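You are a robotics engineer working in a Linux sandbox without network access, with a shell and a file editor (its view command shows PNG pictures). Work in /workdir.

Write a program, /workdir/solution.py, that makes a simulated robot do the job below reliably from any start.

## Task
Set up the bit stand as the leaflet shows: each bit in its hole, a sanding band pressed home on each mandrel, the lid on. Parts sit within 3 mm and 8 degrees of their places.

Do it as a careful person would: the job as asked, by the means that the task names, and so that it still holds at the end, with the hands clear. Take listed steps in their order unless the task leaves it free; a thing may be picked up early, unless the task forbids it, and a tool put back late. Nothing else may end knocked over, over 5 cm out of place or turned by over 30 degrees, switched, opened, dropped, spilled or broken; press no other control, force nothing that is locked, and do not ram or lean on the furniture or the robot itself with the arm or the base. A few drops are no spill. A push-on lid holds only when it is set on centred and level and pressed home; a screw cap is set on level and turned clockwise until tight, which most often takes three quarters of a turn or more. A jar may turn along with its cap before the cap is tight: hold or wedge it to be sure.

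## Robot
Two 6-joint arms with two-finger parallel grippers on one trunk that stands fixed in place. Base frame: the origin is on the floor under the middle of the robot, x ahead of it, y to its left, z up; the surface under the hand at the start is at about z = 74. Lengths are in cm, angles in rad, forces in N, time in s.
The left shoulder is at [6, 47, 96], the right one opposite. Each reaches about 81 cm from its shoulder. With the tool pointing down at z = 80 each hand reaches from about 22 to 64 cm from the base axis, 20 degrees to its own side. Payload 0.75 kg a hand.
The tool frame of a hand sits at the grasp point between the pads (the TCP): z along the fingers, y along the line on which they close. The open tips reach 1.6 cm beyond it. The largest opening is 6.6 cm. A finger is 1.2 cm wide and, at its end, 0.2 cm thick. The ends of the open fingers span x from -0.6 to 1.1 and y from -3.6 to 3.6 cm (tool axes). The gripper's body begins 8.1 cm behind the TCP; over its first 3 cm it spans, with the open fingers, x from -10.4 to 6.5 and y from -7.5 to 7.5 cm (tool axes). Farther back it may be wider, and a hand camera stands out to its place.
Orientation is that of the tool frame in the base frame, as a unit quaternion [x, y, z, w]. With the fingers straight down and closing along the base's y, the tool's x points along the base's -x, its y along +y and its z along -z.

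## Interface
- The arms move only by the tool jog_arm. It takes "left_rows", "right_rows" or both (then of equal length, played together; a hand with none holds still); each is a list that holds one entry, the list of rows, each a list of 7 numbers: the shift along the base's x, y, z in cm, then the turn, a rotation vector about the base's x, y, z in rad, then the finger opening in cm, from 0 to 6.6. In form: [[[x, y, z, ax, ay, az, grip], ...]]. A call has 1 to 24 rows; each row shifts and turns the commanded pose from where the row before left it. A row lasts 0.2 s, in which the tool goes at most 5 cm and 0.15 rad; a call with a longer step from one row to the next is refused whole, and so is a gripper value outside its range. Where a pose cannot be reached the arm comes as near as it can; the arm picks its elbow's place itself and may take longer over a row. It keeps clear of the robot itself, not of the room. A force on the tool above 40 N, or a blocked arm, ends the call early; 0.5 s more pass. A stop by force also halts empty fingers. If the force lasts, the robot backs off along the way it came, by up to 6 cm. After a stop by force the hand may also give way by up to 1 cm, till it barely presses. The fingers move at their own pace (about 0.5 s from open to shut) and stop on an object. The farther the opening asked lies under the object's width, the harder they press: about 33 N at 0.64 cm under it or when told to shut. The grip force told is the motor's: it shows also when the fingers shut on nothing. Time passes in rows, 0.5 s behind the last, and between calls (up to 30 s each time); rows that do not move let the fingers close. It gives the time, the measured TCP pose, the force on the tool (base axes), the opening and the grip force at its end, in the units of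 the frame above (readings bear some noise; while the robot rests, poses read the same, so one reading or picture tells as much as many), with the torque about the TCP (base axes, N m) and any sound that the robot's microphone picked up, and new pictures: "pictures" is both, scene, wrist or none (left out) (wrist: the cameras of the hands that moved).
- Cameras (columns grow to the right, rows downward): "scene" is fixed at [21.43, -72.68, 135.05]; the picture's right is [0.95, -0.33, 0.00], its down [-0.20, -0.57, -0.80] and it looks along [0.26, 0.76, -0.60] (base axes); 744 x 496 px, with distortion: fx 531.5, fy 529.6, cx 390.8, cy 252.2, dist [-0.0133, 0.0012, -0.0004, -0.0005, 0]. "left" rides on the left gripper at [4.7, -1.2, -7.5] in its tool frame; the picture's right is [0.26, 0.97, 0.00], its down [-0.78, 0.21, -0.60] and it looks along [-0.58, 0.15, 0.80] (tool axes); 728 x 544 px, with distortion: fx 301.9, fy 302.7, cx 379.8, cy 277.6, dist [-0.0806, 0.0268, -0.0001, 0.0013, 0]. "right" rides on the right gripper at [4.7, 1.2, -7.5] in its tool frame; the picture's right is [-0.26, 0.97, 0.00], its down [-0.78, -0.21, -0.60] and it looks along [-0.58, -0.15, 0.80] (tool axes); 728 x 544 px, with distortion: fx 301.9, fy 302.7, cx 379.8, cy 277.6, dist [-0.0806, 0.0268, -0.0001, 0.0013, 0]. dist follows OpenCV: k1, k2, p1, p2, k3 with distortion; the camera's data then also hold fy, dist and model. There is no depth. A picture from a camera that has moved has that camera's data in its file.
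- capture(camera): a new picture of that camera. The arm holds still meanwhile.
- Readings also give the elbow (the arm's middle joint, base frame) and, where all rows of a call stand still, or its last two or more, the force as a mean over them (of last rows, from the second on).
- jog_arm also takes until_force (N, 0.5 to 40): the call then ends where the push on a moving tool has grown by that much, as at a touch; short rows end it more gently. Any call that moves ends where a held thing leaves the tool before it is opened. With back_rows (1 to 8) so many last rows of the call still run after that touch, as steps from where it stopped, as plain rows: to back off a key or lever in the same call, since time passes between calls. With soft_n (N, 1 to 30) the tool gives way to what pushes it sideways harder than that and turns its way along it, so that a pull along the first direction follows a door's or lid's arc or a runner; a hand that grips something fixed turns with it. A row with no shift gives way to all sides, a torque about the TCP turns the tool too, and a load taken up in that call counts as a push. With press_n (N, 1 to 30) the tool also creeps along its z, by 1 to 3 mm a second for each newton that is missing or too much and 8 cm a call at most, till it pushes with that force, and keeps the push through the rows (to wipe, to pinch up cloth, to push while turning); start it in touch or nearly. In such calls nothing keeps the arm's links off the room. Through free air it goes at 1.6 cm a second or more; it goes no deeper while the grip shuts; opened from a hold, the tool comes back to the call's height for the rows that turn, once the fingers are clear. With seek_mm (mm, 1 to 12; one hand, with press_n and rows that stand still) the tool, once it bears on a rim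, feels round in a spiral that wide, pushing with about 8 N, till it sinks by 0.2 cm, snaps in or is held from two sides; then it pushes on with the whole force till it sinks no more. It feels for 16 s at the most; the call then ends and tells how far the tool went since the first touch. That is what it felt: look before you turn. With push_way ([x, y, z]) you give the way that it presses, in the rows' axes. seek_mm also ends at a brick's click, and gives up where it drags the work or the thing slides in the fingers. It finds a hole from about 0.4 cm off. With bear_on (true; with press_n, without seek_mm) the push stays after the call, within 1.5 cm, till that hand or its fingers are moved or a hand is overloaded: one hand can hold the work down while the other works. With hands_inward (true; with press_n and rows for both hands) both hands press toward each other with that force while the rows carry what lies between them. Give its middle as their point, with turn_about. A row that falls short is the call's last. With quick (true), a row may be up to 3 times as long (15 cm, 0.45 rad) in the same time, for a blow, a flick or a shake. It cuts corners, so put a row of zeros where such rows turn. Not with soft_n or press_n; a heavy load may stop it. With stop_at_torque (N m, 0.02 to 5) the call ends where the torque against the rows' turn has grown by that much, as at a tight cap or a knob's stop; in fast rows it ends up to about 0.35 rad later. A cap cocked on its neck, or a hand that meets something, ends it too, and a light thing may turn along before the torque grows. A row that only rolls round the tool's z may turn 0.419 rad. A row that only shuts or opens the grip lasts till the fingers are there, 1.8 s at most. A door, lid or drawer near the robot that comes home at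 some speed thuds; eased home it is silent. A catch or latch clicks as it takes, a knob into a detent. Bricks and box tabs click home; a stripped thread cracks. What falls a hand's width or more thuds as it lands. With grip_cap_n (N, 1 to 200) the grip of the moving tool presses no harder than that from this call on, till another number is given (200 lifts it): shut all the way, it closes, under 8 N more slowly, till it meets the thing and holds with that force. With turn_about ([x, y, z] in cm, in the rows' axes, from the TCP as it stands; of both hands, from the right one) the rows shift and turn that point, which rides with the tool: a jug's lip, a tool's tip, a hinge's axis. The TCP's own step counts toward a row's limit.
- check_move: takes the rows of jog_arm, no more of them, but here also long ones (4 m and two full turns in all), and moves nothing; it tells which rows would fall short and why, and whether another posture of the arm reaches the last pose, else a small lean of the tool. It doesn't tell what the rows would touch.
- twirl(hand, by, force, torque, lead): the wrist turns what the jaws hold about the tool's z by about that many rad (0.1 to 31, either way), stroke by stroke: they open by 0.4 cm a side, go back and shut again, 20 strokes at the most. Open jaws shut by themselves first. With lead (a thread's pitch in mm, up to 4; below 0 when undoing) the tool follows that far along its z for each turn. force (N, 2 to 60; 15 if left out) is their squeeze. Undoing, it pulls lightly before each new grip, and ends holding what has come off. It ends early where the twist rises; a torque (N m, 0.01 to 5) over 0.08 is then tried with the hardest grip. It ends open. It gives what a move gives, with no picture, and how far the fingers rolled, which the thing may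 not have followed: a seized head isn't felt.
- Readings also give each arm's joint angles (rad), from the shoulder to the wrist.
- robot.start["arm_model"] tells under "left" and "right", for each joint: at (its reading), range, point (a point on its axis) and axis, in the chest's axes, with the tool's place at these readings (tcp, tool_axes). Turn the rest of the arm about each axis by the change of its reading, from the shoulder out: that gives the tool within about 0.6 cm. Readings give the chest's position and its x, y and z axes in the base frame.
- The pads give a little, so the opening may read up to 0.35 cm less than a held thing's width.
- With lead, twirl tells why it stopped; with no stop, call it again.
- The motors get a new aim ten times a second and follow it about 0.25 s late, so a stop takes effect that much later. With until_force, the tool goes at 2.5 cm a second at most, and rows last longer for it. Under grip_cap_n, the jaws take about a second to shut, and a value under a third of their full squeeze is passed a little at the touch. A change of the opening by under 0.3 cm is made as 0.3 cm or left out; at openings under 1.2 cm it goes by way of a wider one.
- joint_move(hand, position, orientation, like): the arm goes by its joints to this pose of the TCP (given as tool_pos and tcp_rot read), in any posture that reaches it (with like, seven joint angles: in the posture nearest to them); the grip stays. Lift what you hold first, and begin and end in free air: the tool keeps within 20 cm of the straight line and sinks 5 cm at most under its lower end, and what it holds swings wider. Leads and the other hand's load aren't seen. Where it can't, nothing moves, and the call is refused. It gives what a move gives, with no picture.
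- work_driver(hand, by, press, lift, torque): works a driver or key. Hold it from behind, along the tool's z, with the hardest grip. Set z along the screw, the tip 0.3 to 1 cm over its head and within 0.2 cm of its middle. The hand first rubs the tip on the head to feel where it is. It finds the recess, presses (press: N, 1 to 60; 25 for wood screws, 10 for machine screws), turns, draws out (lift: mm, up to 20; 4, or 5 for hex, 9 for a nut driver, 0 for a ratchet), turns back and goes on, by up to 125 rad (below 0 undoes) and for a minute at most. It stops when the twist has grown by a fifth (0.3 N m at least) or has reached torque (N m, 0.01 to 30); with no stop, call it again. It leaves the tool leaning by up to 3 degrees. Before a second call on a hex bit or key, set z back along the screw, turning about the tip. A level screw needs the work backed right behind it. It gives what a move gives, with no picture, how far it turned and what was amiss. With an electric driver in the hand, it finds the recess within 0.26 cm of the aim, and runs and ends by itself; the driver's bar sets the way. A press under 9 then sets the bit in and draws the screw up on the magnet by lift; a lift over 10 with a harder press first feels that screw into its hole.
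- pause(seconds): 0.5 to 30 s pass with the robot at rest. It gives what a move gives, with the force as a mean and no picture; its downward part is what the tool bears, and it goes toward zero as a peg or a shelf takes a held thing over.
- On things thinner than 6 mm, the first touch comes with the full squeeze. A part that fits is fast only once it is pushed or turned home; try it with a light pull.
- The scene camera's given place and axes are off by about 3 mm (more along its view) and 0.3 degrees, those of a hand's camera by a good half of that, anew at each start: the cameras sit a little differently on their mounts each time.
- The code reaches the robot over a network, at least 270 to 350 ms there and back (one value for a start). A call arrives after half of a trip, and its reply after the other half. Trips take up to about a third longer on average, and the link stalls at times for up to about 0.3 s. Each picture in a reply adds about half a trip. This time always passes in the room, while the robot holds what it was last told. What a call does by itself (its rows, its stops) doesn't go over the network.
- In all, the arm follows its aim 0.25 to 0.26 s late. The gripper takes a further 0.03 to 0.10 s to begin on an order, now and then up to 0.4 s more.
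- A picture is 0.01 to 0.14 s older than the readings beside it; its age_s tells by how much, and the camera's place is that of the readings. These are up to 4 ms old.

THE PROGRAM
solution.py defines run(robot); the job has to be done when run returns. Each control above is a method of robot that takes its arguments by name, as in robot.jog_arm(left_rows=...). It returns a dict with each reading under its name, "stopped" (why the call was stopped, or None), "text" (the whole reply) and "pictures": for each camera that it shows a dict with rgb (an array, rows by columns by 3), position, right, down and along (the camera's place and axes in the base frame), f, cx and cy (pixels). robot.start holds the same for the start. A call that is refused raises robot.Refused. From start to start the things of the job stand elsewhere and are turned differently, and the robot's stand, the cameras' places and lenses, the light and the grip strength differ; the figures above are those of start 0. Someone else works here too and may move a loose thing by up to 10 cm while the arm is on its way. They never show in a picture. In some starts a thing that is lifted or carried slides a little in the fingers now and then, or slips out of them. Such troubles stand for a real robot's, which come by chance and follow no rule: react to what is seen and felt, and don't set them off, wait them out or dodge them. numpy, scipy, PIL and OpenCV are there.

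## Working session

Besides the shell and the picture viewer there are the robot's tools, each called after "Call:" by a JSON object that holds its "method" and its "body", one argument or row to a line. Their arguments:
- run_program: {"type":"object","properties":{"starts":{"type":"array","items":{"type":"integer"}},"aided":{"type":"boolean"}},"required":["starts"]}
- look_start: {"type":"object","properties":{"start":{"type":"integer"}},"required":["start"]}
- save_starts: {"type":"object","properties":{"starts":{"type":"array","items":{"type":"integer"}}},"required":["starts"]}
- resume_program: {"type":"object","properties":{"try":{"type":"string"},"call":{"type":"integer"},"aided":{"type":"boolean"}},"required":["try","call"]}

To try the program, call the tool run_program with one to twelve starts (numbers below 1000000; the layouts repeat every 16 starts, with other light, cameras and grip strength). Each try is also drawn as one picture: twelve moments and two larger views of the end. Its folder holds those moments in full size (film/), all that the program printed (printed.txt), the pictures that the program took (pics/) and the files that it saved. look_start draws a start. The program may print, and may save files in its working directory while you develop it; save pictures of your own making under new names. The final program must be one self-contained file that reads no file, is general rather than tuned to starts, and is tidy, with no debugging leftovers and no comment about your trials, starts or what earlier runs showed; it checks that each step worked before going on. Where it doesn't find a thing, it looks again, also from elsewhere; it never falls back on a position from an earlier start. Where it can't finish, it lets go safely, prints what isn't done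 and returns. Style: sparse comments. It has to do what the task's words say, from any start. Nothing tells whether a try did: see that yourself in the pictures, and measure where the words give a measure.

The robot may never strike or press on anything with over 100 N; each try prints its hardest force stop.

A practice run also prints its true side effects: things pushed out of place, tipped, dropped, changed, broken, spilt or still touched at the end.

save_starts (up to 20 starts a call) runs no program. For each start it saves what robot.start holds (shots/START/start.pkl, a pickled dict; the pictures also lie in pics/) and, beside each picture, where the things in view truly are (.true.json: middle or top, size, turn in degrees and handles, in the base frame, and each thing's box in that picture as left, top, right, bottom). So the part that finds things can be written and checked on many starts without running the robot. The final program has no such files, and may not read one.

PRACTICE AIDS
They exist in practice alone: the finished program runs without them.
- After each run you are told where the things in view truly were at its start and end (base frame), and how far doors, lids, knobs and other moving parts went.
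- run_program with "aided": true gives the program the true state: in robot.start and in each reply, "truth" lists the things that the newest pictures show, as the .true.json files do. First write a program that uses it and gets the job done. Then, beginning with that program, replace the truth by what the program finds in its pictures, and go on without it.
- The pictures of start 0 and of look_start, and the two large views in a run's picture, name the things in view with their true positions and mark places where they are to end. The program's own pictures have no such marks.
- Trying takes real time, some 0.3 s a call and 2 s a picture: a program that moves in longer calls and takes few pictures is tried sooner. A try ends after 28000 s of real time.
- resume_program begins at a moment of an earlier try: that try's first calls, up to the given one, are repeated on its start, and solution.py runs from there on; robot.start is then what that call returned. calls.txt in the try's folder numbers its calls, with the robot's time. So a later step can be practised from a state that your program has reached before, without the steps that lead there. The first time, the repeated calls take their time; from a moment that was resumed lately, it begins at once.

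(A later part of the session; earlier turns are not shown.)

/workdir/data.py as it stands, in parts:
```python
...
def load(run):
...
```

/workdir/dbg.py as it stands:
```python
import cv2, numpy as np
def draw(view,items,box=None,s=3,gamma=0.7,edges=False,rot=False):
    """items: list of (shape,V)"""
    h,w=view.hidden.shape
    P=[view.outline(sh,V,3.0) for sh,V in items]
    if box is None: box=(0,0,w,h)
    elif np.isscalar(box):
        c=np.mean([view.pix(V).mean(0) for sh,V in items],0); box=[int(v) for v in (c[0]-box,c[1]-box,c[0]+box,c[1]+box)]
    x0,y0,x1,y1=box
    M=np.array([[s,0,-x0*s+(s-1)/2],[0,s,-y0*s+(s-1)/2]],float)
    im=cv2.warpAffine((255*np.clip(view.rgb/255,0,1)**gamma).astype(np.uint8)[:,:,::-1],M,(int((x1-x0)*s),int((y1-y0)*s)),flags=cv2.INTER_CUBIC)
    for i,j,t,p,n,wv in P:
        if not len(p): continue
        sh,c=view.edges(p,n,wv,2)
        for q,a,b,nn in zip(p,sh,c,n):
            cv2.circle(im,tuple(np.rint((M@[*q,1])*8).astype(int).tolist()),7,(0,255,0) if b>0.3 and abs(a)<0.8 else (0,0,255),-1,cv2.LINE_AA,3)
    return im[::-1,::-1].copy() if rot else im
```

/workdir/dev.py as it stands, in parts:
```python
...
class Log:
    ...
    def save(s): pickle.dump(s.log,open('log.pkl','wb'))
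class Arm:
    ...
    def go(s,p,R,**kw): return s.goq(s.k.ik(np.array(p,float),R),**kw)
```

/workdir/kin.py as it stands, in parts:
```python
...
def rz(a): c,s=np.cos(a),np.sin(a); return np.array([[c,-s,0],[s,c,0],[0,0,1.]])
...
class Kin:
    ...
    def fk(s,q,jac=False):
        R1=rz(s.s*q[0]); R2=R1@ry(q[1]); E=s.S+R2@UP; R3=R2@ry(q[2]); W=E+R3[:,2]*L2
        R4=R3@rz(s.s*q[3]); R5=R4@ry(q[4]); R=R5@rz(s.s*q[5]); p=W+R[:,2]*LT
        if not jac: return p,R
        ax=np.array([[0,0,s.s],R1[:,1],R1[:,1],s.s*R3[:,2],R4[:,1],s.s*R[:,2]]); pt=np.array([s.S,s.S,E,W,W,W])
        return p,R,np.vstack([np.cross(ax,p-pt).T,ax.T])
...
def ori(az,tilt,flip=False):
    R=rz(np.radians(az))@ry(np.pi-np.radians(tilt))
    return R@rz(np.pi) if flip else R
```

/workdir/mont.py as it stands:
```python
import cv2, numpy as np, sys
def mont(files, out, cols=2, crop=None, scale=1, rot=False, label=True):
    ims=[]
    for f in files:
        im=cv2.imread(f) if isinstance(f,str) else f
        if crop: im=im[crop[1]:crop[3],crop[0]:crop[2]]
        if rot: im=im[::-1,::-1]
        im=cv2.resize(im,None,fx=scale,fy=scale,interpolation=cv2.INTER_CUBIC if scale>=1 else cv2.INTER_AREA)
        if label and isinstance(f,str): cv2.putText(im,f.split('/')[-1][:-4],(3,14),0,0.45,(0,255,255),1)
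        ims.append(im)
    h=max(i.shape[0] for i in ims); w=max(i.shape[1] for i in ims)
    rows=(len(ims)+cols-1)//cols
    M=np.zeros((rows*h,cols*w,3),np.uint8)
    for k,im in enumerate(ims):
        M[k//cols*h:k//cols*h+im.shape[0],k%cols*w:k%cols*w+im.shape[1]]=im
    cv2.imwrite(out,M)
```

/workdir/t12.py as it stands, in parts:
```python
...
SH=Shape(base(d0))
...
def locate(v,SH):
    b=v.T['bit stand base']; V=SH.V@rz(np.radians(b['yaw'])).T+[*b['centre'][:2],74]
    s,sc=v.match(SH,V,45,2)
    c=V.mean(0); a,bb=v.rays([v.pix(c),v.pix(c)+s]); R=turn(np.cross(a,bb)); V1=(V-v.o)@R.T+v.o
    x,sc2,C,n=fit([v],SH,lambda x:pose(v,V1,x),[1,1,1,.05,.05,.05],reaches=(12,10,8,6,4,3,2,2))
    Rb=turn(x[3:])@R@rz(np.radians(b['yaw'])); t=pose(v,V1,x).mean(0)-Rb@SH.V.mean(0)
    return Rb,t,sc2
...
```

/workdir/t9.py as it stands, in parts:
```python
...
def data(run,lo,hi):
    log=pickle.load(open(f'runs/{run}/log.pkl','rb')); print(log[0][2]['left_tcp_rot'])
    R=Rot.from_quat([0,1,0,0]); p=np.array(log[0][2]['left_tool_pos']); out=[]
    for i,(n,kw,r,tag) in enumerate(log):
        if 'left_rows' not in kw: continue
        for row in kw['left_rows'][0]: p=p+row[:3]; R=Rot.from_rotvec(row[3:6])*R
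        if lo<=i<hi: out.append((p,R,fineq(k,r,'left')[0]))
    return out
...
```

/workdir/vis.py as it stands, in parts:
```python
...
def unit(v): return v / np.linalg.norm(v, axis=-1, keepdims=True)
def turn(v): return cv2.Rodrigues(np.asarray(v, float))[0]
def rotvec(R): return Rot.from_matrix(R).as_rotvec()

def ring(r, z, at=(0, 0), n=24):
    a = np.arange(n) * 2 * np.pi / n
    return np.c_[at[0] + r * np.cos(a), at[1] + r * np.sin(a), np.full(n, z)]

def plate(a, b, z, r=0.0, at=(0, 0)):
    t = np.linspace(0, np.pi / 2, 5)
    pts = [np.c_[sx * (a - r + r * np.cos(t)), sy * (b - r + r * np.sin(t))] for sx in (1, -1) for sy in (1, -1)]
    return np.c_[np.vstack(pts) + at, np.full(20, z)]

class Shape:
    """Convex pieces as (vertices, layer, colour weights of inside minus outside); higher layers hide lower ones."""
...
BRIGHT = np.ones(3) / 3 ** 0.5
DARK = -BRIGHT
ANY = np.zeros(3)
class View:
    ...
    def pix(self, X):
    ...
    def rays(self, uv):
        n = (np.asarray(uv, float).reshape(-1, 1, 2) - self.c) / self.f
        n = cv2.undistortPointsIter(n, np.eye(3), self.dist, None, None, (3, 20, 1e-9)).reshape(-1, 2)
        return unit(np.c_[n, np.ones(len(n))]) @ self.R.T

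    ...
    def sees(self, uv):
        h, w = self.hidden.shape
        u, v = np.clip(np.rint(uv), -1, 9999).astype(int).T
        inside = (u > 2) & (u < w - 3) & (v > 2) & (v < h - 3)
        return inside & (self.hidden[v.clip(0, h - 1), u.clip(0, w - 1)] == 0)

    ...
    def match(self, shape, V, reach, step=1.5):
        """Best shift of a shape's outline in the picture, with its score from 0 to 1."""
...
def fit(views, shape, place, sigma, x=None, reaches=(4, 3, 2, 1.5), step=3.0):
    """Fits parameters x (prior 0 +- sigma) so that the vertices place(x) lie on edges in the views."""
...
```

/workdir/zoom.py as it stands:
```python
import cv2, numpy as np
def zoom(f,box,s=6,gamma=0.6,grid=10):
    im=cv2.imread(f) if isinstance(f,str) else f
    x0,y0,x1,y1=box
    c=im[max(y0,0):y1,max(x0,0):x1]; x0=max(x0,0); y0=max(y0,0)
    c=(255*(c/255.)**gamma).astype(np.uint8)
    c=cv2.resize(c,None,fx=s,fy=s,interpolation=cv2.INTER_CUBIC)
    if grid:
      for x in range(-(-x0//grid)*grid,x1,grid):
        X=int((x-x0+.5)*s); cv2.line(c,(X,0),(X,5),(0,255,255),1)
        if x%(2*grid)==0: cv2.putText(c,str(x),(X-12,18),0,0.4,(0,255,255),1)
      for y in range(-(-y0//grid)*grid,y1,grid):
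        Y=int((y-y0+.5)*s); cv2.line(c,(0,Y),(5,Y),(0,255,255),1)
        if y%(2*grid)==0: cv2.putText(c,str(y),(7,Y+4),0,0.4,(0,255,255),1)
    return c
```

View /workdir/v/a.png

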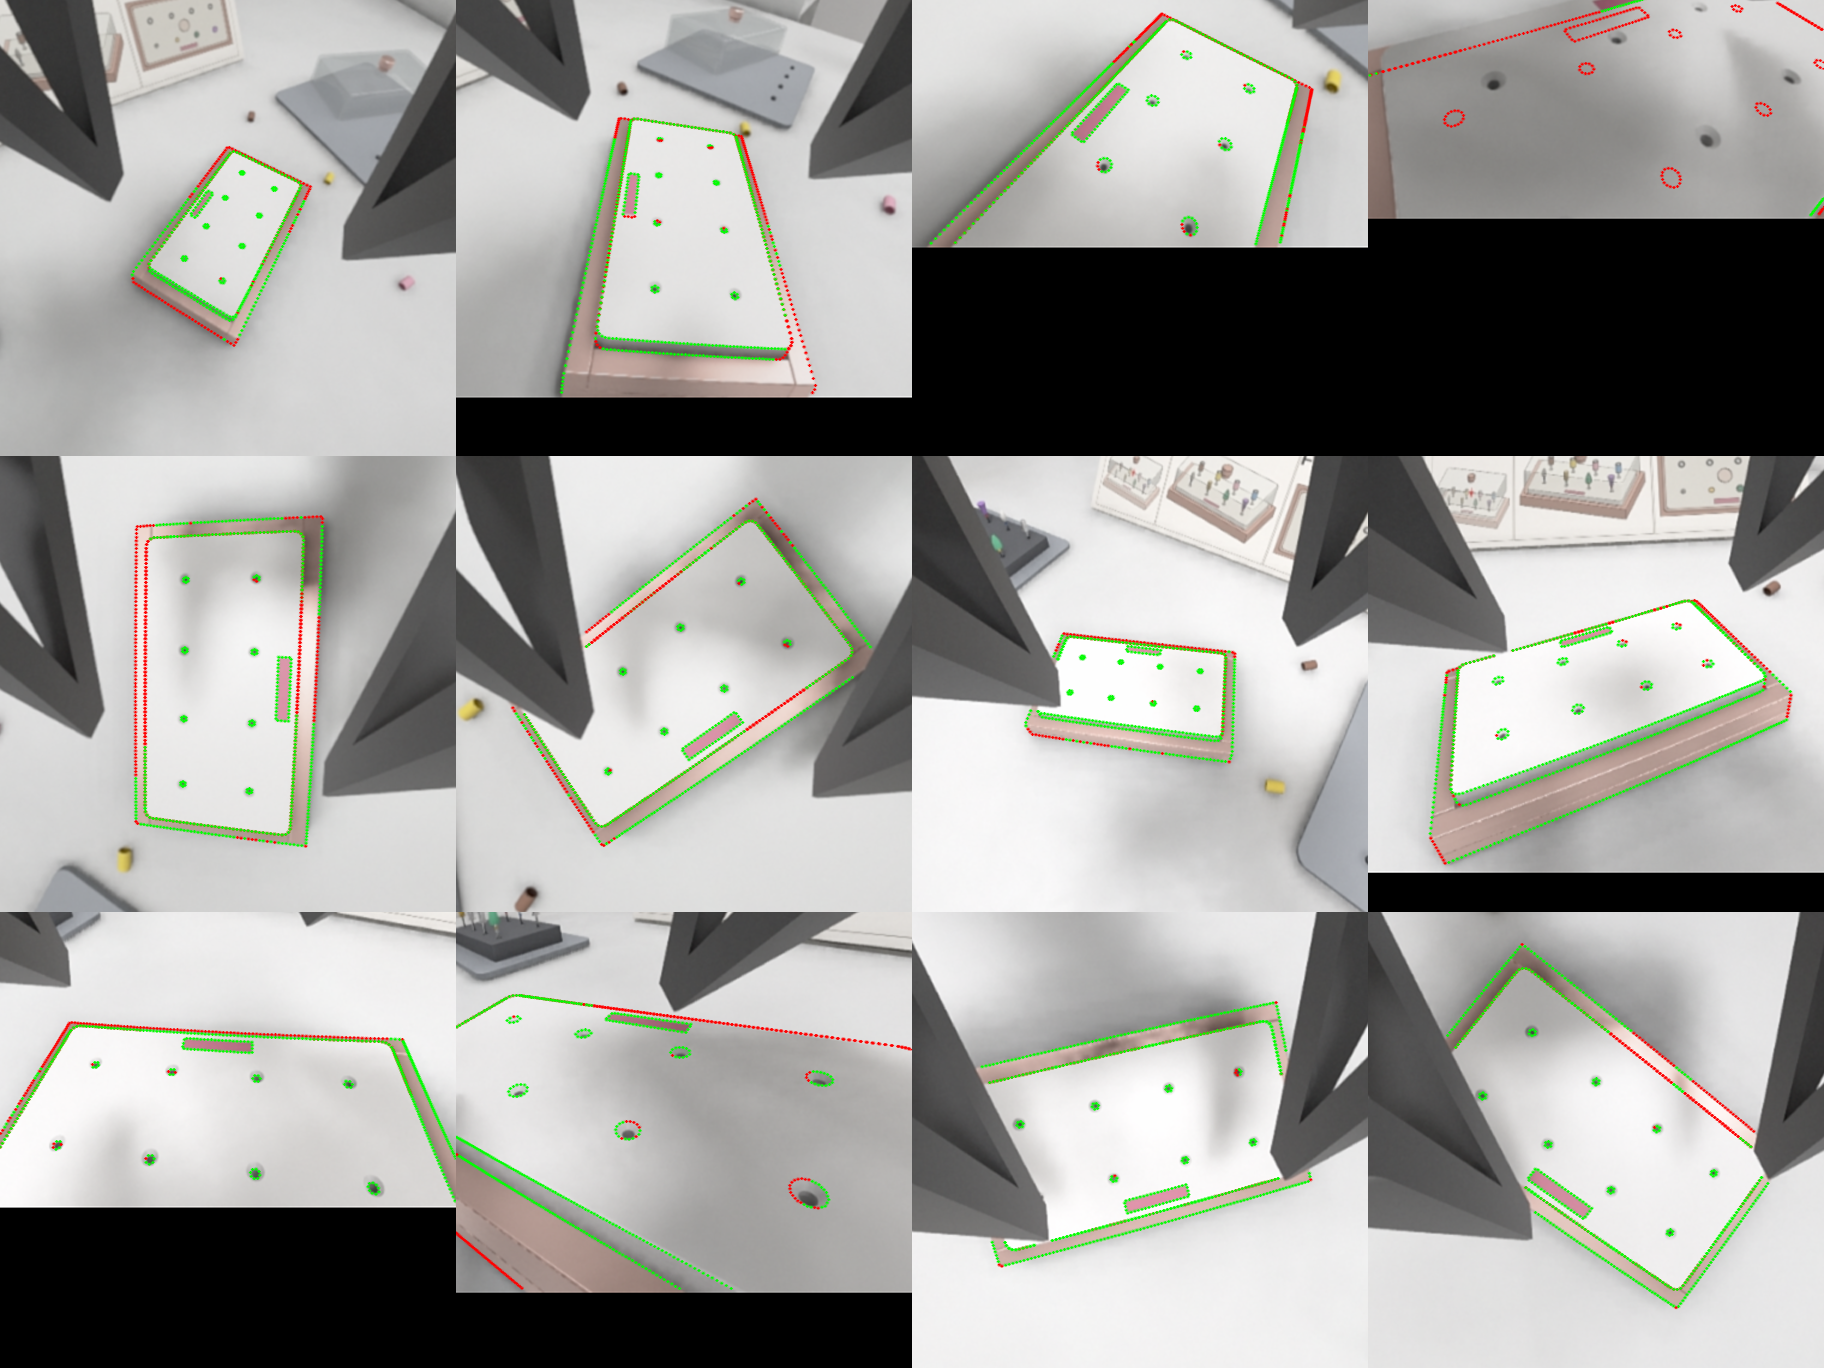

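```bash
cd /workdir && cat > t13.py <<'E'
from t12 import *
from zoom import zoom
VS=[v for run in ['011_start1'] for v in load(run) if v.tag[2]=='bit stand base']
L=[]
for k,hole in ((18,None),(16,None),(6,None),(11,None)):
    v=VS[k]; Rb,t,sc=locate(v,SH)
    X=np.array([[*h,2.6] for h in H])@Rb.T+t; uv=v.pix(X); d=np.linalg.norm(X-v.o,axis=1)+1e3*~v.sees(uv); i=d.argmin(); u=uv[i].astype(int)
    print(d[i],np.degrees(np.arcsin(-unit(X[i]-v.o)@Rb[:,2])))
    im=v.r['pictures'][v.h]['rgb'][:,:,::-1]
    L.append(zoom(im,(u[0]-28,u[1]-28,u[0]+28,u[1]+28),8,1,0)[::-1,::-1].copy())
v=VS[18]; im=v.r['pictures'][v.h]['rgb'][::-1,::-1,::-1]
mont(L,'v/a.png',4); 
cv2.imwrite('v/b.png',np.hstack([VS[k].r['pictures'][VS[k].h]['rgb'][::-1,::-1,::-1][272:] for k in (18,19)]))
a=cv2.imread('v/a.png'); b=cv2.imread('v/b.png'); b=cv2.resize(b,None,fx=a.shape[1]/b.shape[1],fy=a.shape[1]/b.shape[1]); cv2.imwrite('v/a.png',np.vstack([a,b[:,:a.shape[1]]]))
E
python t13.py
```

```text
8.385751464166624 48.3327696456091
14.220130576760374 62.4454968154738
9.316035309053143 51.26583085224908
14.044702142500846 82.87510656365338
```

View /workdir/v/a.png

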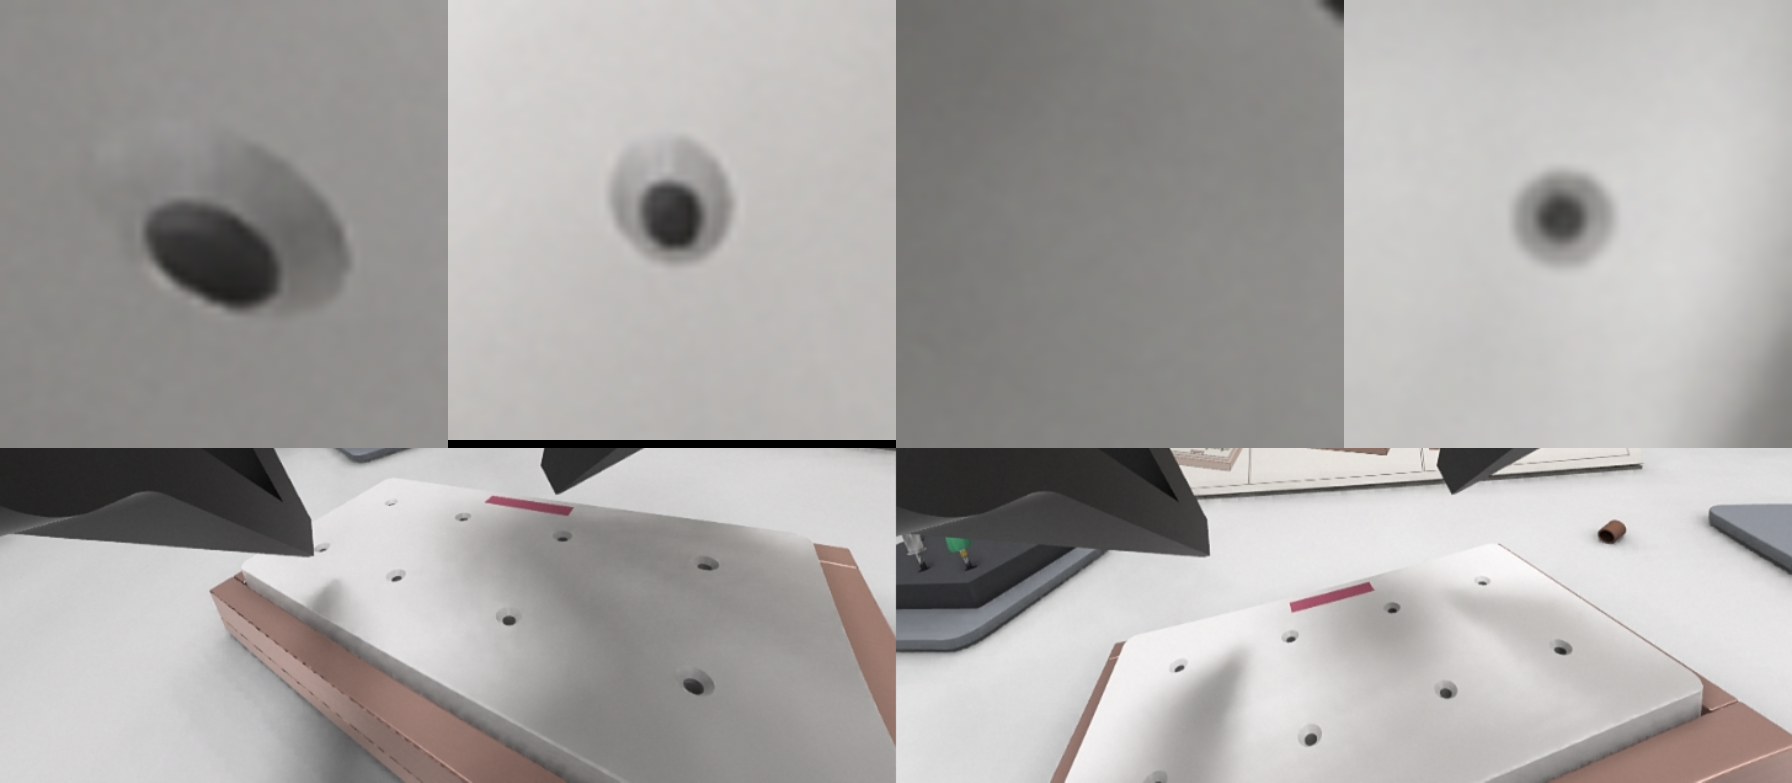

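```bash
cd /workdir && cat > t12.py <<'E'
from data import *
from dbg import draw
from mont import mont
import sys
COP=unit(np.array([1,-.4,-.6])); PINK=unit(np.array([.1,-1,-.5]))
H=[(x,y) for y in(1.7,-1.7) for x in(-5.1,-1.7,1.7,5.1)]
d0=np.array([8,4.6,1.8,7.15,3.75,.4,1.5,.3,-3.1,.135,.14,.275,.03,.02])
def bore(c,eye,r,dep,R):
    P=ring(r,2.6-dep,c,12); Q=P+(eye-P)*(dep/(eye[2]-2.6+dep)); d=Q[:,:2]-c; n=np.linalg.norm(d,axis=1,keepdims=True)
    Q[:,:2]=c+d*np.minimum(1,R/n); return Q
def base(d,eye):
    a,b,h,da,db,dr,la,lb,ly,hr,dep,R,bev,lz=d
    P=[(np.vstack([plate(a,b,0,.01),plate(a,b,h,.01)]),0,COP),(np.vstack([plate(da,db,h,dr),plate(da,db,2.6-bev,dr),plate(da-bev,db-bev,2.6,dr)]),1,-COP),(plate(da-bev/2,db-bev/2,2.6-bev/2,dr),1.5,BRIGHT),(plate(la,lb,2.6+lz,0.001,(0,ly)),3,PINK)]
    return P+[(bore(c,eye,hr,dep,R),3,DARK) for c in H]
def pose(V,x,c): return (V-c)@turn(x[3:6]).T+c+x[:3]
def locate(v,R0=None,t0=None,reach=45):
    b=v.T['bit stand base']
    Rb=rz(np.radians(b['yaw'])) if R0 is None else R0; t=np.array([*b['centre'][:2],74]) if t0 is None else t0
    SH=Shape(base(d0,(v.o-t)@Rb)); V=SH.V@Rb.T+t
    s,sc=v.match(SH,V,reach,2)
    c=V.mean(0); a,bb=v.rays([v.pix(c),v.pix(c)+s]); R=turn(np.cross(a,bb)); Rb=R@Rb; t=R@(t-v.o)+v.o
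    for reaches in ((12,10,8,6,4),(3,2,2)):
        SH=Shape(base(d0,(v.o-t)@Rb)); V=SH.V@Rb.T+t
        x,sc2,C,n=fit([v],SH,lambda x:pose(V,x,t),[1,1,1,.05,.05,.05],reaches=reaches)
        Rb=turn(x[3:])@Rb; t=t+x[:3]
    return Rb,t,sc2,C
if __name__=='__main__':
  D=[];out={}
  for run in ['011_start1','011_start4','011_start14']:
   out[run]=[]
   for v in load(run):
    if v.tag[2]!='bit stand base': continue
    Rb,t,sc,C0=locate(v); eye=(v.o-t)@Rb
    x,sc2,C,n=fit([v],Shape(base(d0,eye)),lambda x:pose(Shape(base(d0+x[6:],eye)).V@Rb.T+t,x,t),[.3,.3,.3,.03,.03,.03]+[.05]*14,reaches=(3,2,2,1.5))
    if sc>0.4: D.append(d0+x[6:])
    out[run].append((v.h,v.q,v.tag[1],v.M,Rb,t,sc,C0,v.T['bit stand base'],v.k.S))
    print(v.h,round(sc,2),round(sc2,2),np.sqrt(np.diag(C0)),end='\n' if len(out[run])%2==0 else '  ')
  print(np.median(D,0),np.std(D,0)); pickle.dump(out,open('pnp.pkl','wb'))
E
python t12.py | tail -22
cat > t14.py <<'E'
from data import *
from scipy.optimize import least_squares
np.set_printoptions(precision=1,suppress=True,linewidth=200)
out=pickle.load(open('pnp.pkl','rb'))
def grav(k,q):
    p,R,J=k.fk(q,True); c=p-R[:,2]*12
    Jc=J[:3]+np.cross(J[3:].T,c-p).T
    return Jc[2]/100
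for run,O in out.items():
  for h in ('left','right'):
    k=Kin(h); S=[o for o in O if o[0]==h and o[6]>0.4]; k.S=S[0][9]
    b=S[0][8]; t0=np.array([*b['centre'][:2],74]); y0=np.radians(b['yaw'])
    def res(x,mode):
        r=[]
        for _,q,qc,M,Rb,t,sc,C,_,_ in S:
            P,R=k.fk(q); Rl=Rb.T@R; Pl=Rb.T@(P+R[:,2]*1.5-t)
            B=rz(y0+x[8]); Pt=B@Pl+t0+[x[6],x[7],0]; Rt=B@Rl
            P2,R2=k.fk(q+x[:6]+(x[9:15]*grav(k,q) if mode else 0))
            r.append(np.r_[(P2+R2[:,2]*1.5-Pt)*10,np.degrees(rotvec(R2@Rt.T))])
        return np.array(r)
    print(run,h,len(S),'raw rms',np.sqrt((res(np.zeros(15),0)**2).mean(0)))
    for mode in (0,1):
        s=least_squares(lambda x:np.r_[(res(x,mode)*[1,1,1,3,3,3]).ravel(),x[6:8]/.05,x[8]/.005,x[9:]/.5],np.zeros(15))
        r=res(s.x,mode); print('  ',mode,s.x[:6]*1000,s.x[9:]*1000,'rms',np.sqrt((r**2).mean(0)))
    if run=='011_start1': print(r)
E
python t14.py
```

```text
left 0.42 0.42 [0.014 0.008 0.01  0.003 0.002 0.001]  left 0.47 0.51 [0.005 0.007 0.005 0.001 0.001 0.001]
left 0.41 0.41 [0.009 0.016 0.019 0.008 0.004 0.001]  left 0.47 0.47 [0.017 0.02  0.042 0.006 0.005 0.002]
left 0.46 0.46 [0.009 0.008 0.017 0.004 0.004 0.001]  left 0.51 0.5 [0.007 0.006 0.012 0.003 0.003 0.001]
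right 0.52 0.54 [0.032 0.043 0.064 0.009 0.005 0.003]  right 0.45 0.5 [0.021 0.03  0.036 0.006 0.003 0.002]
right 0.5 0.53 [0.016 0.008 0.015 0.003 0.002 0.001]  right 0.42 0.48 [0.009 0.032 0.027 0.004 0.002 0.002]
right 0.52 0.5 [0.013 0.01  0.012 0.004 0.003 0.001]  right 0.2 0.26 [0.02  0.014 0.015 0.003 0.004 0.002]
right 0.52 0.52 [0.012 0.004 0.006 0.002 0.001 0.001]  right 0.34 0.49 [0.015 0.02  0.019 0.002 0.003 0.002]
right 0.54 0.54 [0.005 0.007 0.009 0.004 0.003 0.001]  right 0.56 0.56 [0.011 0.013 0.026 0.006 0.004 0.001]
right 0.44 0.44 [0.007 0.009 0.012 0.004 0.004 0.001]  right 0.47 0.47 [0.005 0.007 0.01  0.003 0.002 0.001]
left 0.52 0.54 [0.034 0.044 0.068 0.007 0.007 0.004]  left 0.45 0.48 [0.027 0.034 0.043 0.004 0.005 0.003]
left 0.49 0.59 [0.007 0.019 0.014 0.002 0.003 0.003]  left 0.56 0.58 [0.016 0.009 0.016 0.003 0.002 0.001]
left 0.17 0.18 [0.054 0.023 0.051 0.005 0.014 0.004]  left 0.2 0.22 [0.046 0.017 0.032 0.005 0.008 0.002]
left 0.27 0.3 [0.131 0.02  0.017 0.003 0.007 0.001]  left 0.41 0.47 [0.005 0.011 0.007 0.001 0.001 0.001]
left 0.52 0.52 [0.007 0.01  0.012 0.005 0.003 0.001]  left 0.49 0.49 [0.01  0.017 0.028 0.005 0.004 0.002]
left 0.56 0.56 [0.005 0.007 0.009 0.004 0.003 0.001]  left 0.56 0.56 [0.004 0.006 0.008 0.003 0.002 0.001]
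right 0.47 0.47 [0.043 0.052 0.077 0.009 0.007 0.003]  right 0.45 0.45 [0.026 0.034 0.041 0.005 0.004 0.002]
right 0.5 0.52 [0.015 0.01  0.014 0.004 0.002 0.001]  right 0.42 0.52 [0.008 0.023 0.019 0.003 0.003 0.002]
right 0.39 0.47 [0.022 0.014 0.018 0.003 0.003 0.002]  right 0.2 0.19 [0.073 0.04  0.053 0.013 0.009 0.003]
right 0.35 0.43 [0.003 0.01  0.007 0.002 0.001 0.001]  right 0.49 0.49 [0.011 0.004 0.006 0.002 0.001 0.001]
right 0.52 0.52 [0.005 0.007 0.009 0.004 0.003 0.001]  right 0.5 0.51 [0.013 0.016 0.029 0.006 0.005 0.002]
right 0.47 0.47 [0.008 0.011 0.014 0.006 0.004 0.001]  right 0.47 0.47 [0.005 0.008 0.01  0.003 0.002 0.001]
[ 8.002  4.6    1.823  7.155  3.757  0.4    1.493  0.289 -3.1    0.137  0.131  0.275  0.026  0.02 ] [0.014 0.036 0.023 0.013 0.008 0.005 0.004 0.004 0.005 0.008 0.013 0.006 0.008 0.005]
011_start1 left 10 raw rms [ 8.  12.4  4.8  2.2  3.3  2.6]
   0 [-38.2  -2.7  -1.7  92.4  27.2 -39. ] [0. 0. 0. 0. 0. 0.] rms [0.6 0.6 0.7 0.3 0.1 0.1]
   1 [-38.1   5.  -10.5  92.5  28.4 -39. ] [ -0.   15.2 -31.7  70.9  95.7   0. ] rms [0.6 0.5 0.5 0.3 0.2 0.1]
[[-1.  -1.1  0.7  0.6  0.2 -0.2]
 [-0.8 -0.4  0.1  0.4 -0.1  0. ]
 [ 0.6  0.3 -0.1  0.1  0.2  0.1]
 [-0.6 -0.3  0.4  0.2  0.1  0.1]
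 [ 0.   0.1  0.4  0.3 -0.4  0.1]
 [ 0.5  0.2 -0.2  0.2 -0.2  0.2]
 [ 0.6  0.6 -0.5  0.1  0.1  0.1]
 [ 0.8 -0.2  0.8 -0.2  0.1 -0. ]
 [-0.   0.4 -0.7 -0.1 -0.  -0.1]
 [-0.3 -0.3  0.  -0.1 -0.2 -0.1]]
011_start1 right 11 raw rms [2.6 0.9 4.4 1.7 0.8 0.5]
   0 [  8.5  13.4 -13.9 -37.1  17.6  17. ] [0. 0. 0. 0. 0. 0.] rms [0.4 0.8 0.5 0.2 0.2 0.1]
   1 [  8.5  15.1 -29.2 -37.1  19.5  17.1] [ -0.    3.2 -50.6  26.8  93.1   0. ] rms [0.4 0.8 0.5 0.2 0.2 0.1]
[[ 0.2 -2.3 -1.1  0.3 -0.1  0.1]
 [-0.1  0.   0.  -0.   0.2  0.1]
 [-0.8  0.2 -0.  -0.1  0.1 -0.2]
 [-0.2 -0.3 -0.1  0.  -0.   0.1]
 [-0.1  0.1 -0.3 -0.2 -0.   0. ]
 [-0.2 -0.2 -0.5 -0.1 -0.  -0.1]
 [-0.3 -0.3 -0.2  0.1  0.1 -0.2]
 [ 0.   0.6  1.   0.2 -0.4 -0.1]
 [-0.3  1.   0.4  0.2 -0.2 -0. ]
 [ 0.9 -0.   0.2  0.3 -0.   0.1]
 [ 0.1 -0.1 -0.3  0.5  0.1  0.2]]
011_start4 left 11 raw rms [4.  5.6 2.1 2.  2.3 3.5]
   0 [-17.5   2.   -3.4  39.7   8.9  34.8] [0. 0. 0. 0. 0. 0.] rms [0.5 0.3 0.6 0.1 0.2 0.1]
   1 [-17.6  -0.7 -14.7  40.    8.3  34.5] [ -0.   -5.2 -39.   30.7 -15.5   0. ] rms [0.5 0.3 0.5 0.1 0.2 0.1]
011_start4 right 10 raw rms [1.6 2.5 2.2 1.5 1.  1.1]
   0 [ 10.4  11.7 -22.4 -30.1  18.5  -2.3] [0. 0. 0. 0. 0. 0.] rms [0.4 0.8 0.7 0.3 0.2 0.1]
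   1 [ 10.4  30.1 -36.4 -30.3  20.2  -2.1] [  0.   29.7 -40.6  -9.6  42.4   0. ] rms [0.4 0.8 0.6 0.3 0.2 0.1]
011_start14 left 9 raw rms [4.1 3.8 6.5 3.3 2.  1.7]
   0 [ 17.8  20.7 -22.  -72.2  18.7  10.1] [0. 0. 0. 0. 0. 0.] rms [0.8 1.1 0.7 0.4 0.2 0.2]
   1 [ 17.8  21.7   7.7 -72.3  15.4  10.1] [   0.     2.    96.5   54.8 -139.3    0. ] rms [0.7 1.  0.7 0.4 0.2 0.2]
011_start14 right 9 raw rms [4.1 3.2 4.9 3.4 1.  2.8]
   0 [  1.   17.7 -20.9 -31.8  34.5 -44.7] [0. 0. 0. 0. 0. 0.] rms [0.6 1.1 0.6 0.4 0.3 0.3]
   1 [  1.2  23.1 -42.5 -32.2  30.5 -44. ] [  -0.     9.9  -70.9   47.5 -161.     0. ] rms [0.6 1.  0.6 0.4 0.3 0.2]
```

```bash
cd /workdir
cat > solution.py <<'E'
import sys; sys.path.append('/workdir')
from dev import *
def run(robot):
    robot=Log(robot)
    L=Arm(robot,'left'); Rr=Arm(robot,'right')
    L.R=ori(0,0); Rr.R=ori(0,0)
    Rr.go([30,-30,100],ori(0,0))
    rng=np.random.default_rng(0); out=[]
    def lin(pts,step):
        rows=[]
        for p in pts:
            n=int(np.ceil(np.linalg.norm(p-L.p)/step-1e-6)) or 1
            rows+=[[*map(float,(p-L.p)/n),0,0,0,6.6]]*n; L.p=p
        L.r=robot.jog_arm(left_rows=[rows]); return np.array(L.r['left_tool_pos'])
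    for P,az,tilt,flip in (([44,10,84.],-44,33,0),([50,4,84.],-20,35,0),([48,4,84.],-70,42,1)):
        P=np.array(P); L.go(P+[-4,4,12],ori(az,tilt,flip)); L.go(P,ori(az,tilt,flip))
        d=P-L.k.S; B=rz(np.arctan2(d[1],d[0]))
        for name,path,step in (('down',[(0,0,2.5),(0,0,0)],.5),('in',[(1.2,.6,2.5),(0,0,1),(0,0,0)],.5),('out',[(-1.2,.6,2.5),(0,0,1),(0,0,0)],.5),('out2',[(-1.2,.6,2.5),(0,0,1),(0,0,0)],.3)):
            for i in range(10):
                o=B@np.r_[rng.uniform(-.15,.15,2),0]
                m=lin([P+o+B@np.array(w) for w in path],step); e=(m-P-o)@B
                m2=lin([L.p-[0,0,.6]],.3); e2=(m2-m)@B
                out.append((az,name,*(e*10),*(e2*10)))
    import pickle; pickle.dump(out,open('out.pkl','wb'))
    robot.save()
E
```

```text
(no output)
```

Call:
{"method": "run_program", "body": {
  "starts": [13],
  "aided": true
}}

```text
start 13: the program ran to its end; ended at 658 s after 248 calls; force stops 0; side effects: none; picture: runs/012_start13/film.png
truly, at the start (base frame, cm): bit stand base middle [48.9, 5.2, 75.3], turned 37.0 degrees; ceramic flame bit middle [54.2, 25.0, 77.1], turned -86.0 degrees; silicone polisher bit middle [50.4, 21.1, 77.2], turned -86.0 degrees; nylon brush bit middle [53.8, 28.6, 77.1], turned -86.0 degrees; band mandrel middle [49.9, 28.3, 77.0], turned -86.0 degrees; band mandrel middle [50.2, 24.7, 77.0], turned -86.0 degrees; band mandrel middle [53.6, 32.2, 77.0], turned -86.0 degrees; band mandrel middle [54.5, 21.4, 77.0], turned -86.0 degrees; bit stand lid middle [55.2, -33.1, 77.7], turned 103.0 degrees; brown sanding band middle [50.2, -7.3, 74.4], turned 3.0 degrees; yellow sanding band middle [33.1, -17.6, 74.4], turned 8.0 degrees; pink sanding band middle [60.4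, -8.5, 74.4], turned 17.0 degrees; blue sanding band middle [36.5, -36.0, 74.4], turned -180.0 degrees; bit board middle [52.0, 26.6, 75.2], turned -86.0 degrees; band board middle [52.7, -27.9, 74.6], turned -94.0 degrees
truly, at the end (base frame, cm): bit stand base middle [48.9, 5.2, 75.3], turned 37.0 degrees; ceramic flame bit middle [54.2, 25.0, 77.1], turned -86.0 degrees; silicone polisher bit middle [50.4, 21.1, 77.2], turned -86.0 degrees; nylon brush bit middle [53.8, 28.6, 77.1], turned -86.0 degrees; band mandrel middle [49.9, 28.3, 77.0], turned -86.0 degrees; band mandrel middle [50.2, 24.7, 77.0], turned -86.0 degrees; band mandrel middle [53.6, 32.2, 77.0], turned -86.0 degrees; band mandrel middle [54.5, 21.4, 77.0], turned -86.0 degrees; bit stand lid middle [55.2, -33.1, 77.7], turned 103.0 degrees; brown sanding band middle [50.2, -7.3, 74.4], turned 3.0 degrees; yellow sanding band middle [33.1, -17.6, 74.4], turned 8.0 degrees; pink sanding band middle [60.4, -8.5, 74.4], turned 17.0 degrees; blue sanding band middle [36.5, -36.0, 74.4], turned -180.0 degrees; bit board middle [52.0, 26.6, 75.2], turned -86.0 degrees; bit stand leaflet middle [75.1, 4.3, 87.3], turned -84.0 degrees; band board middle [52.7, -27.9, 74.6], turned -94.0 degrees
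```

Call:
{"method": "save_starts", "body": {
  "starts": [16,17,18,35,100,101,5000,5001,77777,123456]
}}

```text
shots/16: start.pkl, pics/000_scene.true.json, pics/000_right.true.json, pics/000_left.true.json
shots/17: start.pkl, pics/000_scene.true.json, pics/000_right.true.json, pics/000_left.true.json
shots/18: start.pkl, pics/000_scene.true.json, pics/000_right.true.json, pics/000_left.true.json
shots/35: start.pkl, pics/000_scene.true.json, pics/000_right.true.json, pics/000_left.true.json
shots/100: start.pkl, pics/000_scene.true.json, pics/000_right.true.json, pics/000_left.true.json
shots/101: start.pkl, pics/000_scene.true.json, pics/000_right.true.json, pics/000_left.true.json
shots/5000: start.pkl, pics/000_scene.true.json, pics/000_right.true.json, pics/000_left.true.json
shots/5001: start.pkl, pics/000_scene.true.json, pics/000_right.true.json, pics/000_left.true.json
shots/77777: start.pkl, pics/000_scene.true.json, pics/000_right.true.json, pics/000_left.true.json
shots/123456: start.pkl, pics/000_scene.true.json, pics/000_right.true.json, pics/000_left.true.json
```

```bash
cd /workdir && python - <<'E'
import pickle,numpy as np,glob,json
np.set_printoptions(precision=2,suppress=True,linewidth=200)
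out=pickle.load(open(sorted(glob.glob('runs/*start13/out.pkl'))[-1],'rb'))
for i in range(0,len(out),10):
    a=np.array([o[2:] for o in out[i:i+10]])[1:]; print(out[i][:2],a.mean(0),a.std(0))
for s in [0,16,1,17,2,18,3,35,4,100,101,5000,5001,77777,123456]:
    r=pickle.load(open(f'shots/{s}/start.pkl','rb')); p=r['pictures']['left']
    T={t['name']:t for c in('left','right','scene') for t in json.load(open(f'shots/{s}/pics/000_{c}.true.json'))['things']}
    print(s,r['chest position'],p['f'],p['rgb'].shape,r['pictures']['scene']['position'],[(T[n]['centre'],T[n]['yaw']) for n in ('bit stand base','brown sanding band') if n in T])
E
```

```text
(-44, 'down') [-1.62 -0.54  3.27  0.15  0.07 -5.71] [0.53 0.57 0.95 0.37 0.13 0.79]
(-44, 'in') [-3.04 -0.72 -2.54  0.57 -0.05 -2.33] [1.   0.7  0.99 0.7  0.16 1.01]
(-44, 'out') [-6.44 -1.19 -4.12  1.   -0.19 -5.06] [0.64 0.37 1.84 0.56 0.23 0.89]
(-44, 'out2') [-7.42 -0.79 -0.72  0.98 -0.05 -5.32] [0.63 0.26 1.44 0.23 0.15 1.35]
(-20, 'down') [-5.69 -1.18  1.16 -0.02 -0.04 -6.27] [0.61 0.5  0.75 0.49 0.22 0.77]
(-20, 'in') [-8.23 -1.93 -8.42  0.59 -0.43 -0.83] [0.97 0.51 1.67 0.41 0.34 0.71]
(-20, 'out') [-10.44  -1.46  -6.14   0.73  -0.03  -5.2 ] [0.65 0.89 0.96 0.64 0.22 1.3 ]
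(-20, 'out2') [-10.67  -0.52  -3.48   0.93  -0.05  -4.61] [0.75 0.41 2.14 0.31 0.27 0.74]
(-70, 'down') [-8.67 -3.47  0.26  0.2   0.16 -6.08] [0.62 0.88 0.81 0.52 0.22 0.91]
(-70, 'in') [-8.95 -2.   -7.    0.61 -0.17 -1.23] [0.88 0.83 1.58 0.32 0.34 1.56]
(-70, 'out') [-10.34  -2.68  -7.43   0.77  -0.31  -4.9 ] [0.71 0.75 1.   0.28 0.5  0.74]
(-70, 'out2') [-10.8   -2.89  -4.91   0.83  -0.16  -5.06] [0.89 0.75 1.91 0.42 0.41 1.08]
0 [-0.0, -0.0, 95.98] 301.9 (544, 728, 3) [ 21.43 -72.68 135.05] [([51.6, 4.8, 75.3], 120.0), ([47.4, -9.2, 74.4], -19.0)]
16 [-0.0, 0.03, 96.0] 301.9 (544, 728, 3) [ 23.46   2.24 174.31] [([51.6, 4.8, 75.3], 120.0), ([47.4, -9.2, 74.4], -19.0)]
1 [0.01, -0.01, 95.99] 301.9 (544, 728, 3) [  7.81 -76.72 108.41] [([45.7, 3.4, 75.3], 119.0), ([57.4, -7.3, 74.4], 48.0)]
17 [-0.0, -0.0, 96.0] 301.9 (544, 728, 3) [  7.96 -75.19 114.95] [([45.7, 3.4, 75.3], 119.0), ([57.4, -7.4, 74.4], 48.0)]
2 [0.01, -0.0, 96.01] 301.9 (544, 728, 3) [  1.12 -67.96 118.35] [([53.4, 8.6, 75.3], -123.0), ([39.1, -13.8, 74.4], -52.0)]
18 [0.0, -0.01, 96.0] 301.9 (544, 728, 3) [  9.4  -49.   152.78] [([53.4, 8.6, 75.3], -123.0), ([39.1, -13.8, 74.4], -52.0)]
3 [0.01, 0.0, 96.0] 301.9 (544, 728, 3) [ 21.71  -0.86 177.3 ] [([50.9, 5.3, 75.3], -91.0), ([55.2, -40.5, 74.4], 70.0)]
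35 [-0.0, -0.0, 96.0] 301.9 (544, 728, 3) [ 17.98 -25.84 173.47] [([50.9, 5.3, 75.3], -91.0), ([55.2, -40.5, 74.4], 70.0)]
4 [-0.01, 0.02, 96.02] 301.9 (544, 728, 3) [ 10.27 -69.39 122.15] [([51.6, 6.6, 75.3], -157.0), ([51.0, -6.4, 74.4], 117.0)]
100 [-0.01, -0.0, 96.0] 301.9 (544, 728, 3) [ 29.4   26.06 171.75] [([51.6, 6.6, 75.3], -157.0), ([51.0, -6.4, 74.4], 117.0)]
101 [-0.01, -0.0, 96.02] 301.9 (544, 728, 3) [  9.31 -78.56 110.6 ] [([48.2, 2.4, 75.3], -34.0), ([35.3, -10.2, 74.4], 22.0)]
5000 [-0.01, -0.01, 96.0] 301.9 (544, 728, 3) [ 12.42 -61.75 113.89] [([51.9, 15.9, 75.3], 145.0), ([55.3, 4.1, 74.4], 74.0)]
5001 [-0.01, 0.0, 95.99] 301.9 (544, 728, 3) [ 19.17  16.78 173.35] [([51.7, 1.0, 75.3], -164.0), ([60.0, -14.3, 74.4], 28.0)]
77777 [0.0, -0.01, 96.01] 301.9 (544, 728, 3) [ 24.28 -80.25 117.09] [([45.7, 3.4, 75.3], 119.0), ([57.4, -7.4, 74.4], 48.0)]
123456 [-0.01, -0.02, 95.99] 301.9 (544, 728, 3) [ 27.81 -25.91 172.3 ] [([51.6, 4.8, 75.3], 120.0), ([47.4, -9.2, 74.4], -19.0)]
```

```bash
cd /workdir && cat > t15.py <<'E'
from data import *
from dbg import draw
from mont import mont
from zoom import zoom
DEL={('011_start1','left'):[-38.2,-2.7,-1.7,92.4,27.2,-39],('011_start1','right'):[8.5,13.4,-13.9,-37.1,17.6,17],('011_start4','left'):[-17.5,2,-3.4,39.7,8.9,34.8],('011_start4','right'):[10.4,11.7,-22.4,-30.1,18.5,-2.3],('011_start14','left'):[17.8,20.7,-22,-72.2,18.7,10.1],('011_start14','right'):[1,17.7,-20.9,-31.8,34.5,-44.7]}
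def views(tag):
    out=[]
    for run in ['011_start1','011_start4','011_start14']:
        for v in load(run):
            if tag is None or v.tag[2]==tag:
                P,R=v.k.fk(v.q+np.array(DEL[run,v.h])/1000); v.R=R@v.M[0]; v.o=P+R@v.M[1]; out.append(v)
    return out
def pose(V,x,c): return (V-c)@turn(x[3:6]).T+c+x[:3]
SL=[(x,y) for y in (2,-2) for x in (-5.4,-1.8,1.8,5.4)]
b0=np.array([9,5.5,.8,.8,7,3.5,.22])
def board(d):
    a,b,h,r,fa,fb,hr=d
    return [(np.vstack([plate(a,b,0,r),plate(a,b,h,r)]),0,DARK),(np.vstack([plate(fa,fb,h,.01),plate(fa,fb,2.4,.01)]),1,DARK),(plate(fa,fb,2.4,.01),1.5,ANY)]+[(ring(hr,2.4,c,12),3,DARK) for c in SL]
if __name__=='__main__':
    VS=views('bit board'); L=[]; D=[]
    for v in VS:
        b=v.T['bit board']; Rb=rz(np.radians(b['yaw'])); t=np.array([*b['centre'][:2],74])
        x,sc,C,n=fit([v],Shape(board(b0)),lambda x:pose(Shape(board(b0+x[6:])).V@Rb.T+t,x,t),[.03,.03,.03,.003,.003,.003]+[.3]*6+[.03],reaches=(10,8,6,4,3,2,2,1.5))
        print(round(sc,2),x[:6],b0+x[6:]); D.append(b0+x[6:])
        L.append(draw(v,[(Shape(board(b0)),pose(Shape(board(b0+x[6:])).V@Rb.T+t,x,t))],(0,0,728,400),0.85,rot=True))
    print(np.median(D,0)); mont(L[:6],'v/a.png',3)
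    L=[]
    for v in (VS[2],VS[4]):
      for nm in ('band mandrel','ceramic flame bit','carbide barrel bit','silicone polisher bit','nylon brush bit'):
        c=[np.array(t['centre'])+[0,0,.9] for t in v.truth if t['name']==nm]
        if not c: L.append(np.zeros((9,9,3),np.uint8)); continue
        c=min(c,key=lambda c:np.linalg.norm(c-v.o)); u=v.pix(c).astype(int)
        L.append(zoom(v.r['pictures'][v.h]['rgb'][:,:,::-1],(u[0]-35,u[1]-48,u[0]+35,u[1]+48),5,.6,0)[::-1,::-1].copy())
    mont(L,'v/b.png',5)
E
python t15.py
```

```text
0.52 [-0.212  0.063 -0.077 -0.    -0.003  0.007] [9.445 5.671 0.24  1.047 7.389 3.38  0.223]
0.53 [-0.014  0.081 -0.014 -0.004 -0.     0.011] [9.268 5.505 0.917 0.831 7.241 3.163 0.219]
0.74 [-0.064  0.01  -0.041 -0.006 -0.001  0.013] [9.217 5.536 0.82  1.116 7.28  3.43  0.225]
0.72 [-0.106  0.058 -0.064  0.001  0.     0.014] [8.99  5.264 0.87  0.95  7.252 3.633 0.222]
0.88 [-0.134 -0.02   0.011  0.001 -0.002  0.017] [9.026 5.519 0.829 0.984 7.238 3.43  0.232]
0.78 [-0.107  0.103 -0.045 -0.001 -0.002  0.005] [9.003 5.51  0.687 0.942 7.174 3.371 0.232]
0.72 [-0.002  0.075 -0.005  0.     0.     0.005] [8.932 5.351 0.878 0.958 7.191 3.32  0.25 ]
0.62 [ 0.045  0.071 -0.005  0.004  0.001  0.004] [9.121 5.124 0.901 1.141 7.176 3.561 0.257]
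0.71 [-0.058  0.1   -0.012  0.001  0.     0.007] [8.975 5.504 0.751 0.858 7.212 3.382 0.259]
0.91 [-0.026  0.017  0.001 -0.001 -0.001  0.006] [9.03  5.51  0.748 1.013 7.2   3.397 0.242]
0.57 [-0.065  0.004 -0.023  0.003 -0.002 -0.011] [9.223 5.328 1.267 0.939 6.89  3.524 0.219]
0.86 [ 0.01   0.281 -0.015  0.01  -0.002 -0.01 ] [8.892 5.554 0.822 0.985 7.111 3.506 0.206]
0.65 [-0.056  0.159 -0.115  0.009 -0.003 -0.011] [8.688 5.295 1.101 0.799 7.136 3.514 0.206]
0.73 [-0.062  0.13  -0.016  0.006  0.002 -0.008] [8.94  5.417 0.787 0.581 7.141 3.664 0.223]
0.9 [ 0.146  0.154 -0.005 -0.     0.003 -0.019] [8.912 5.446 0.727 0.959 7.084 3.352 0.241]
[9.003 5.504 0.822 0.958 7.191 3.43  0.225]
```

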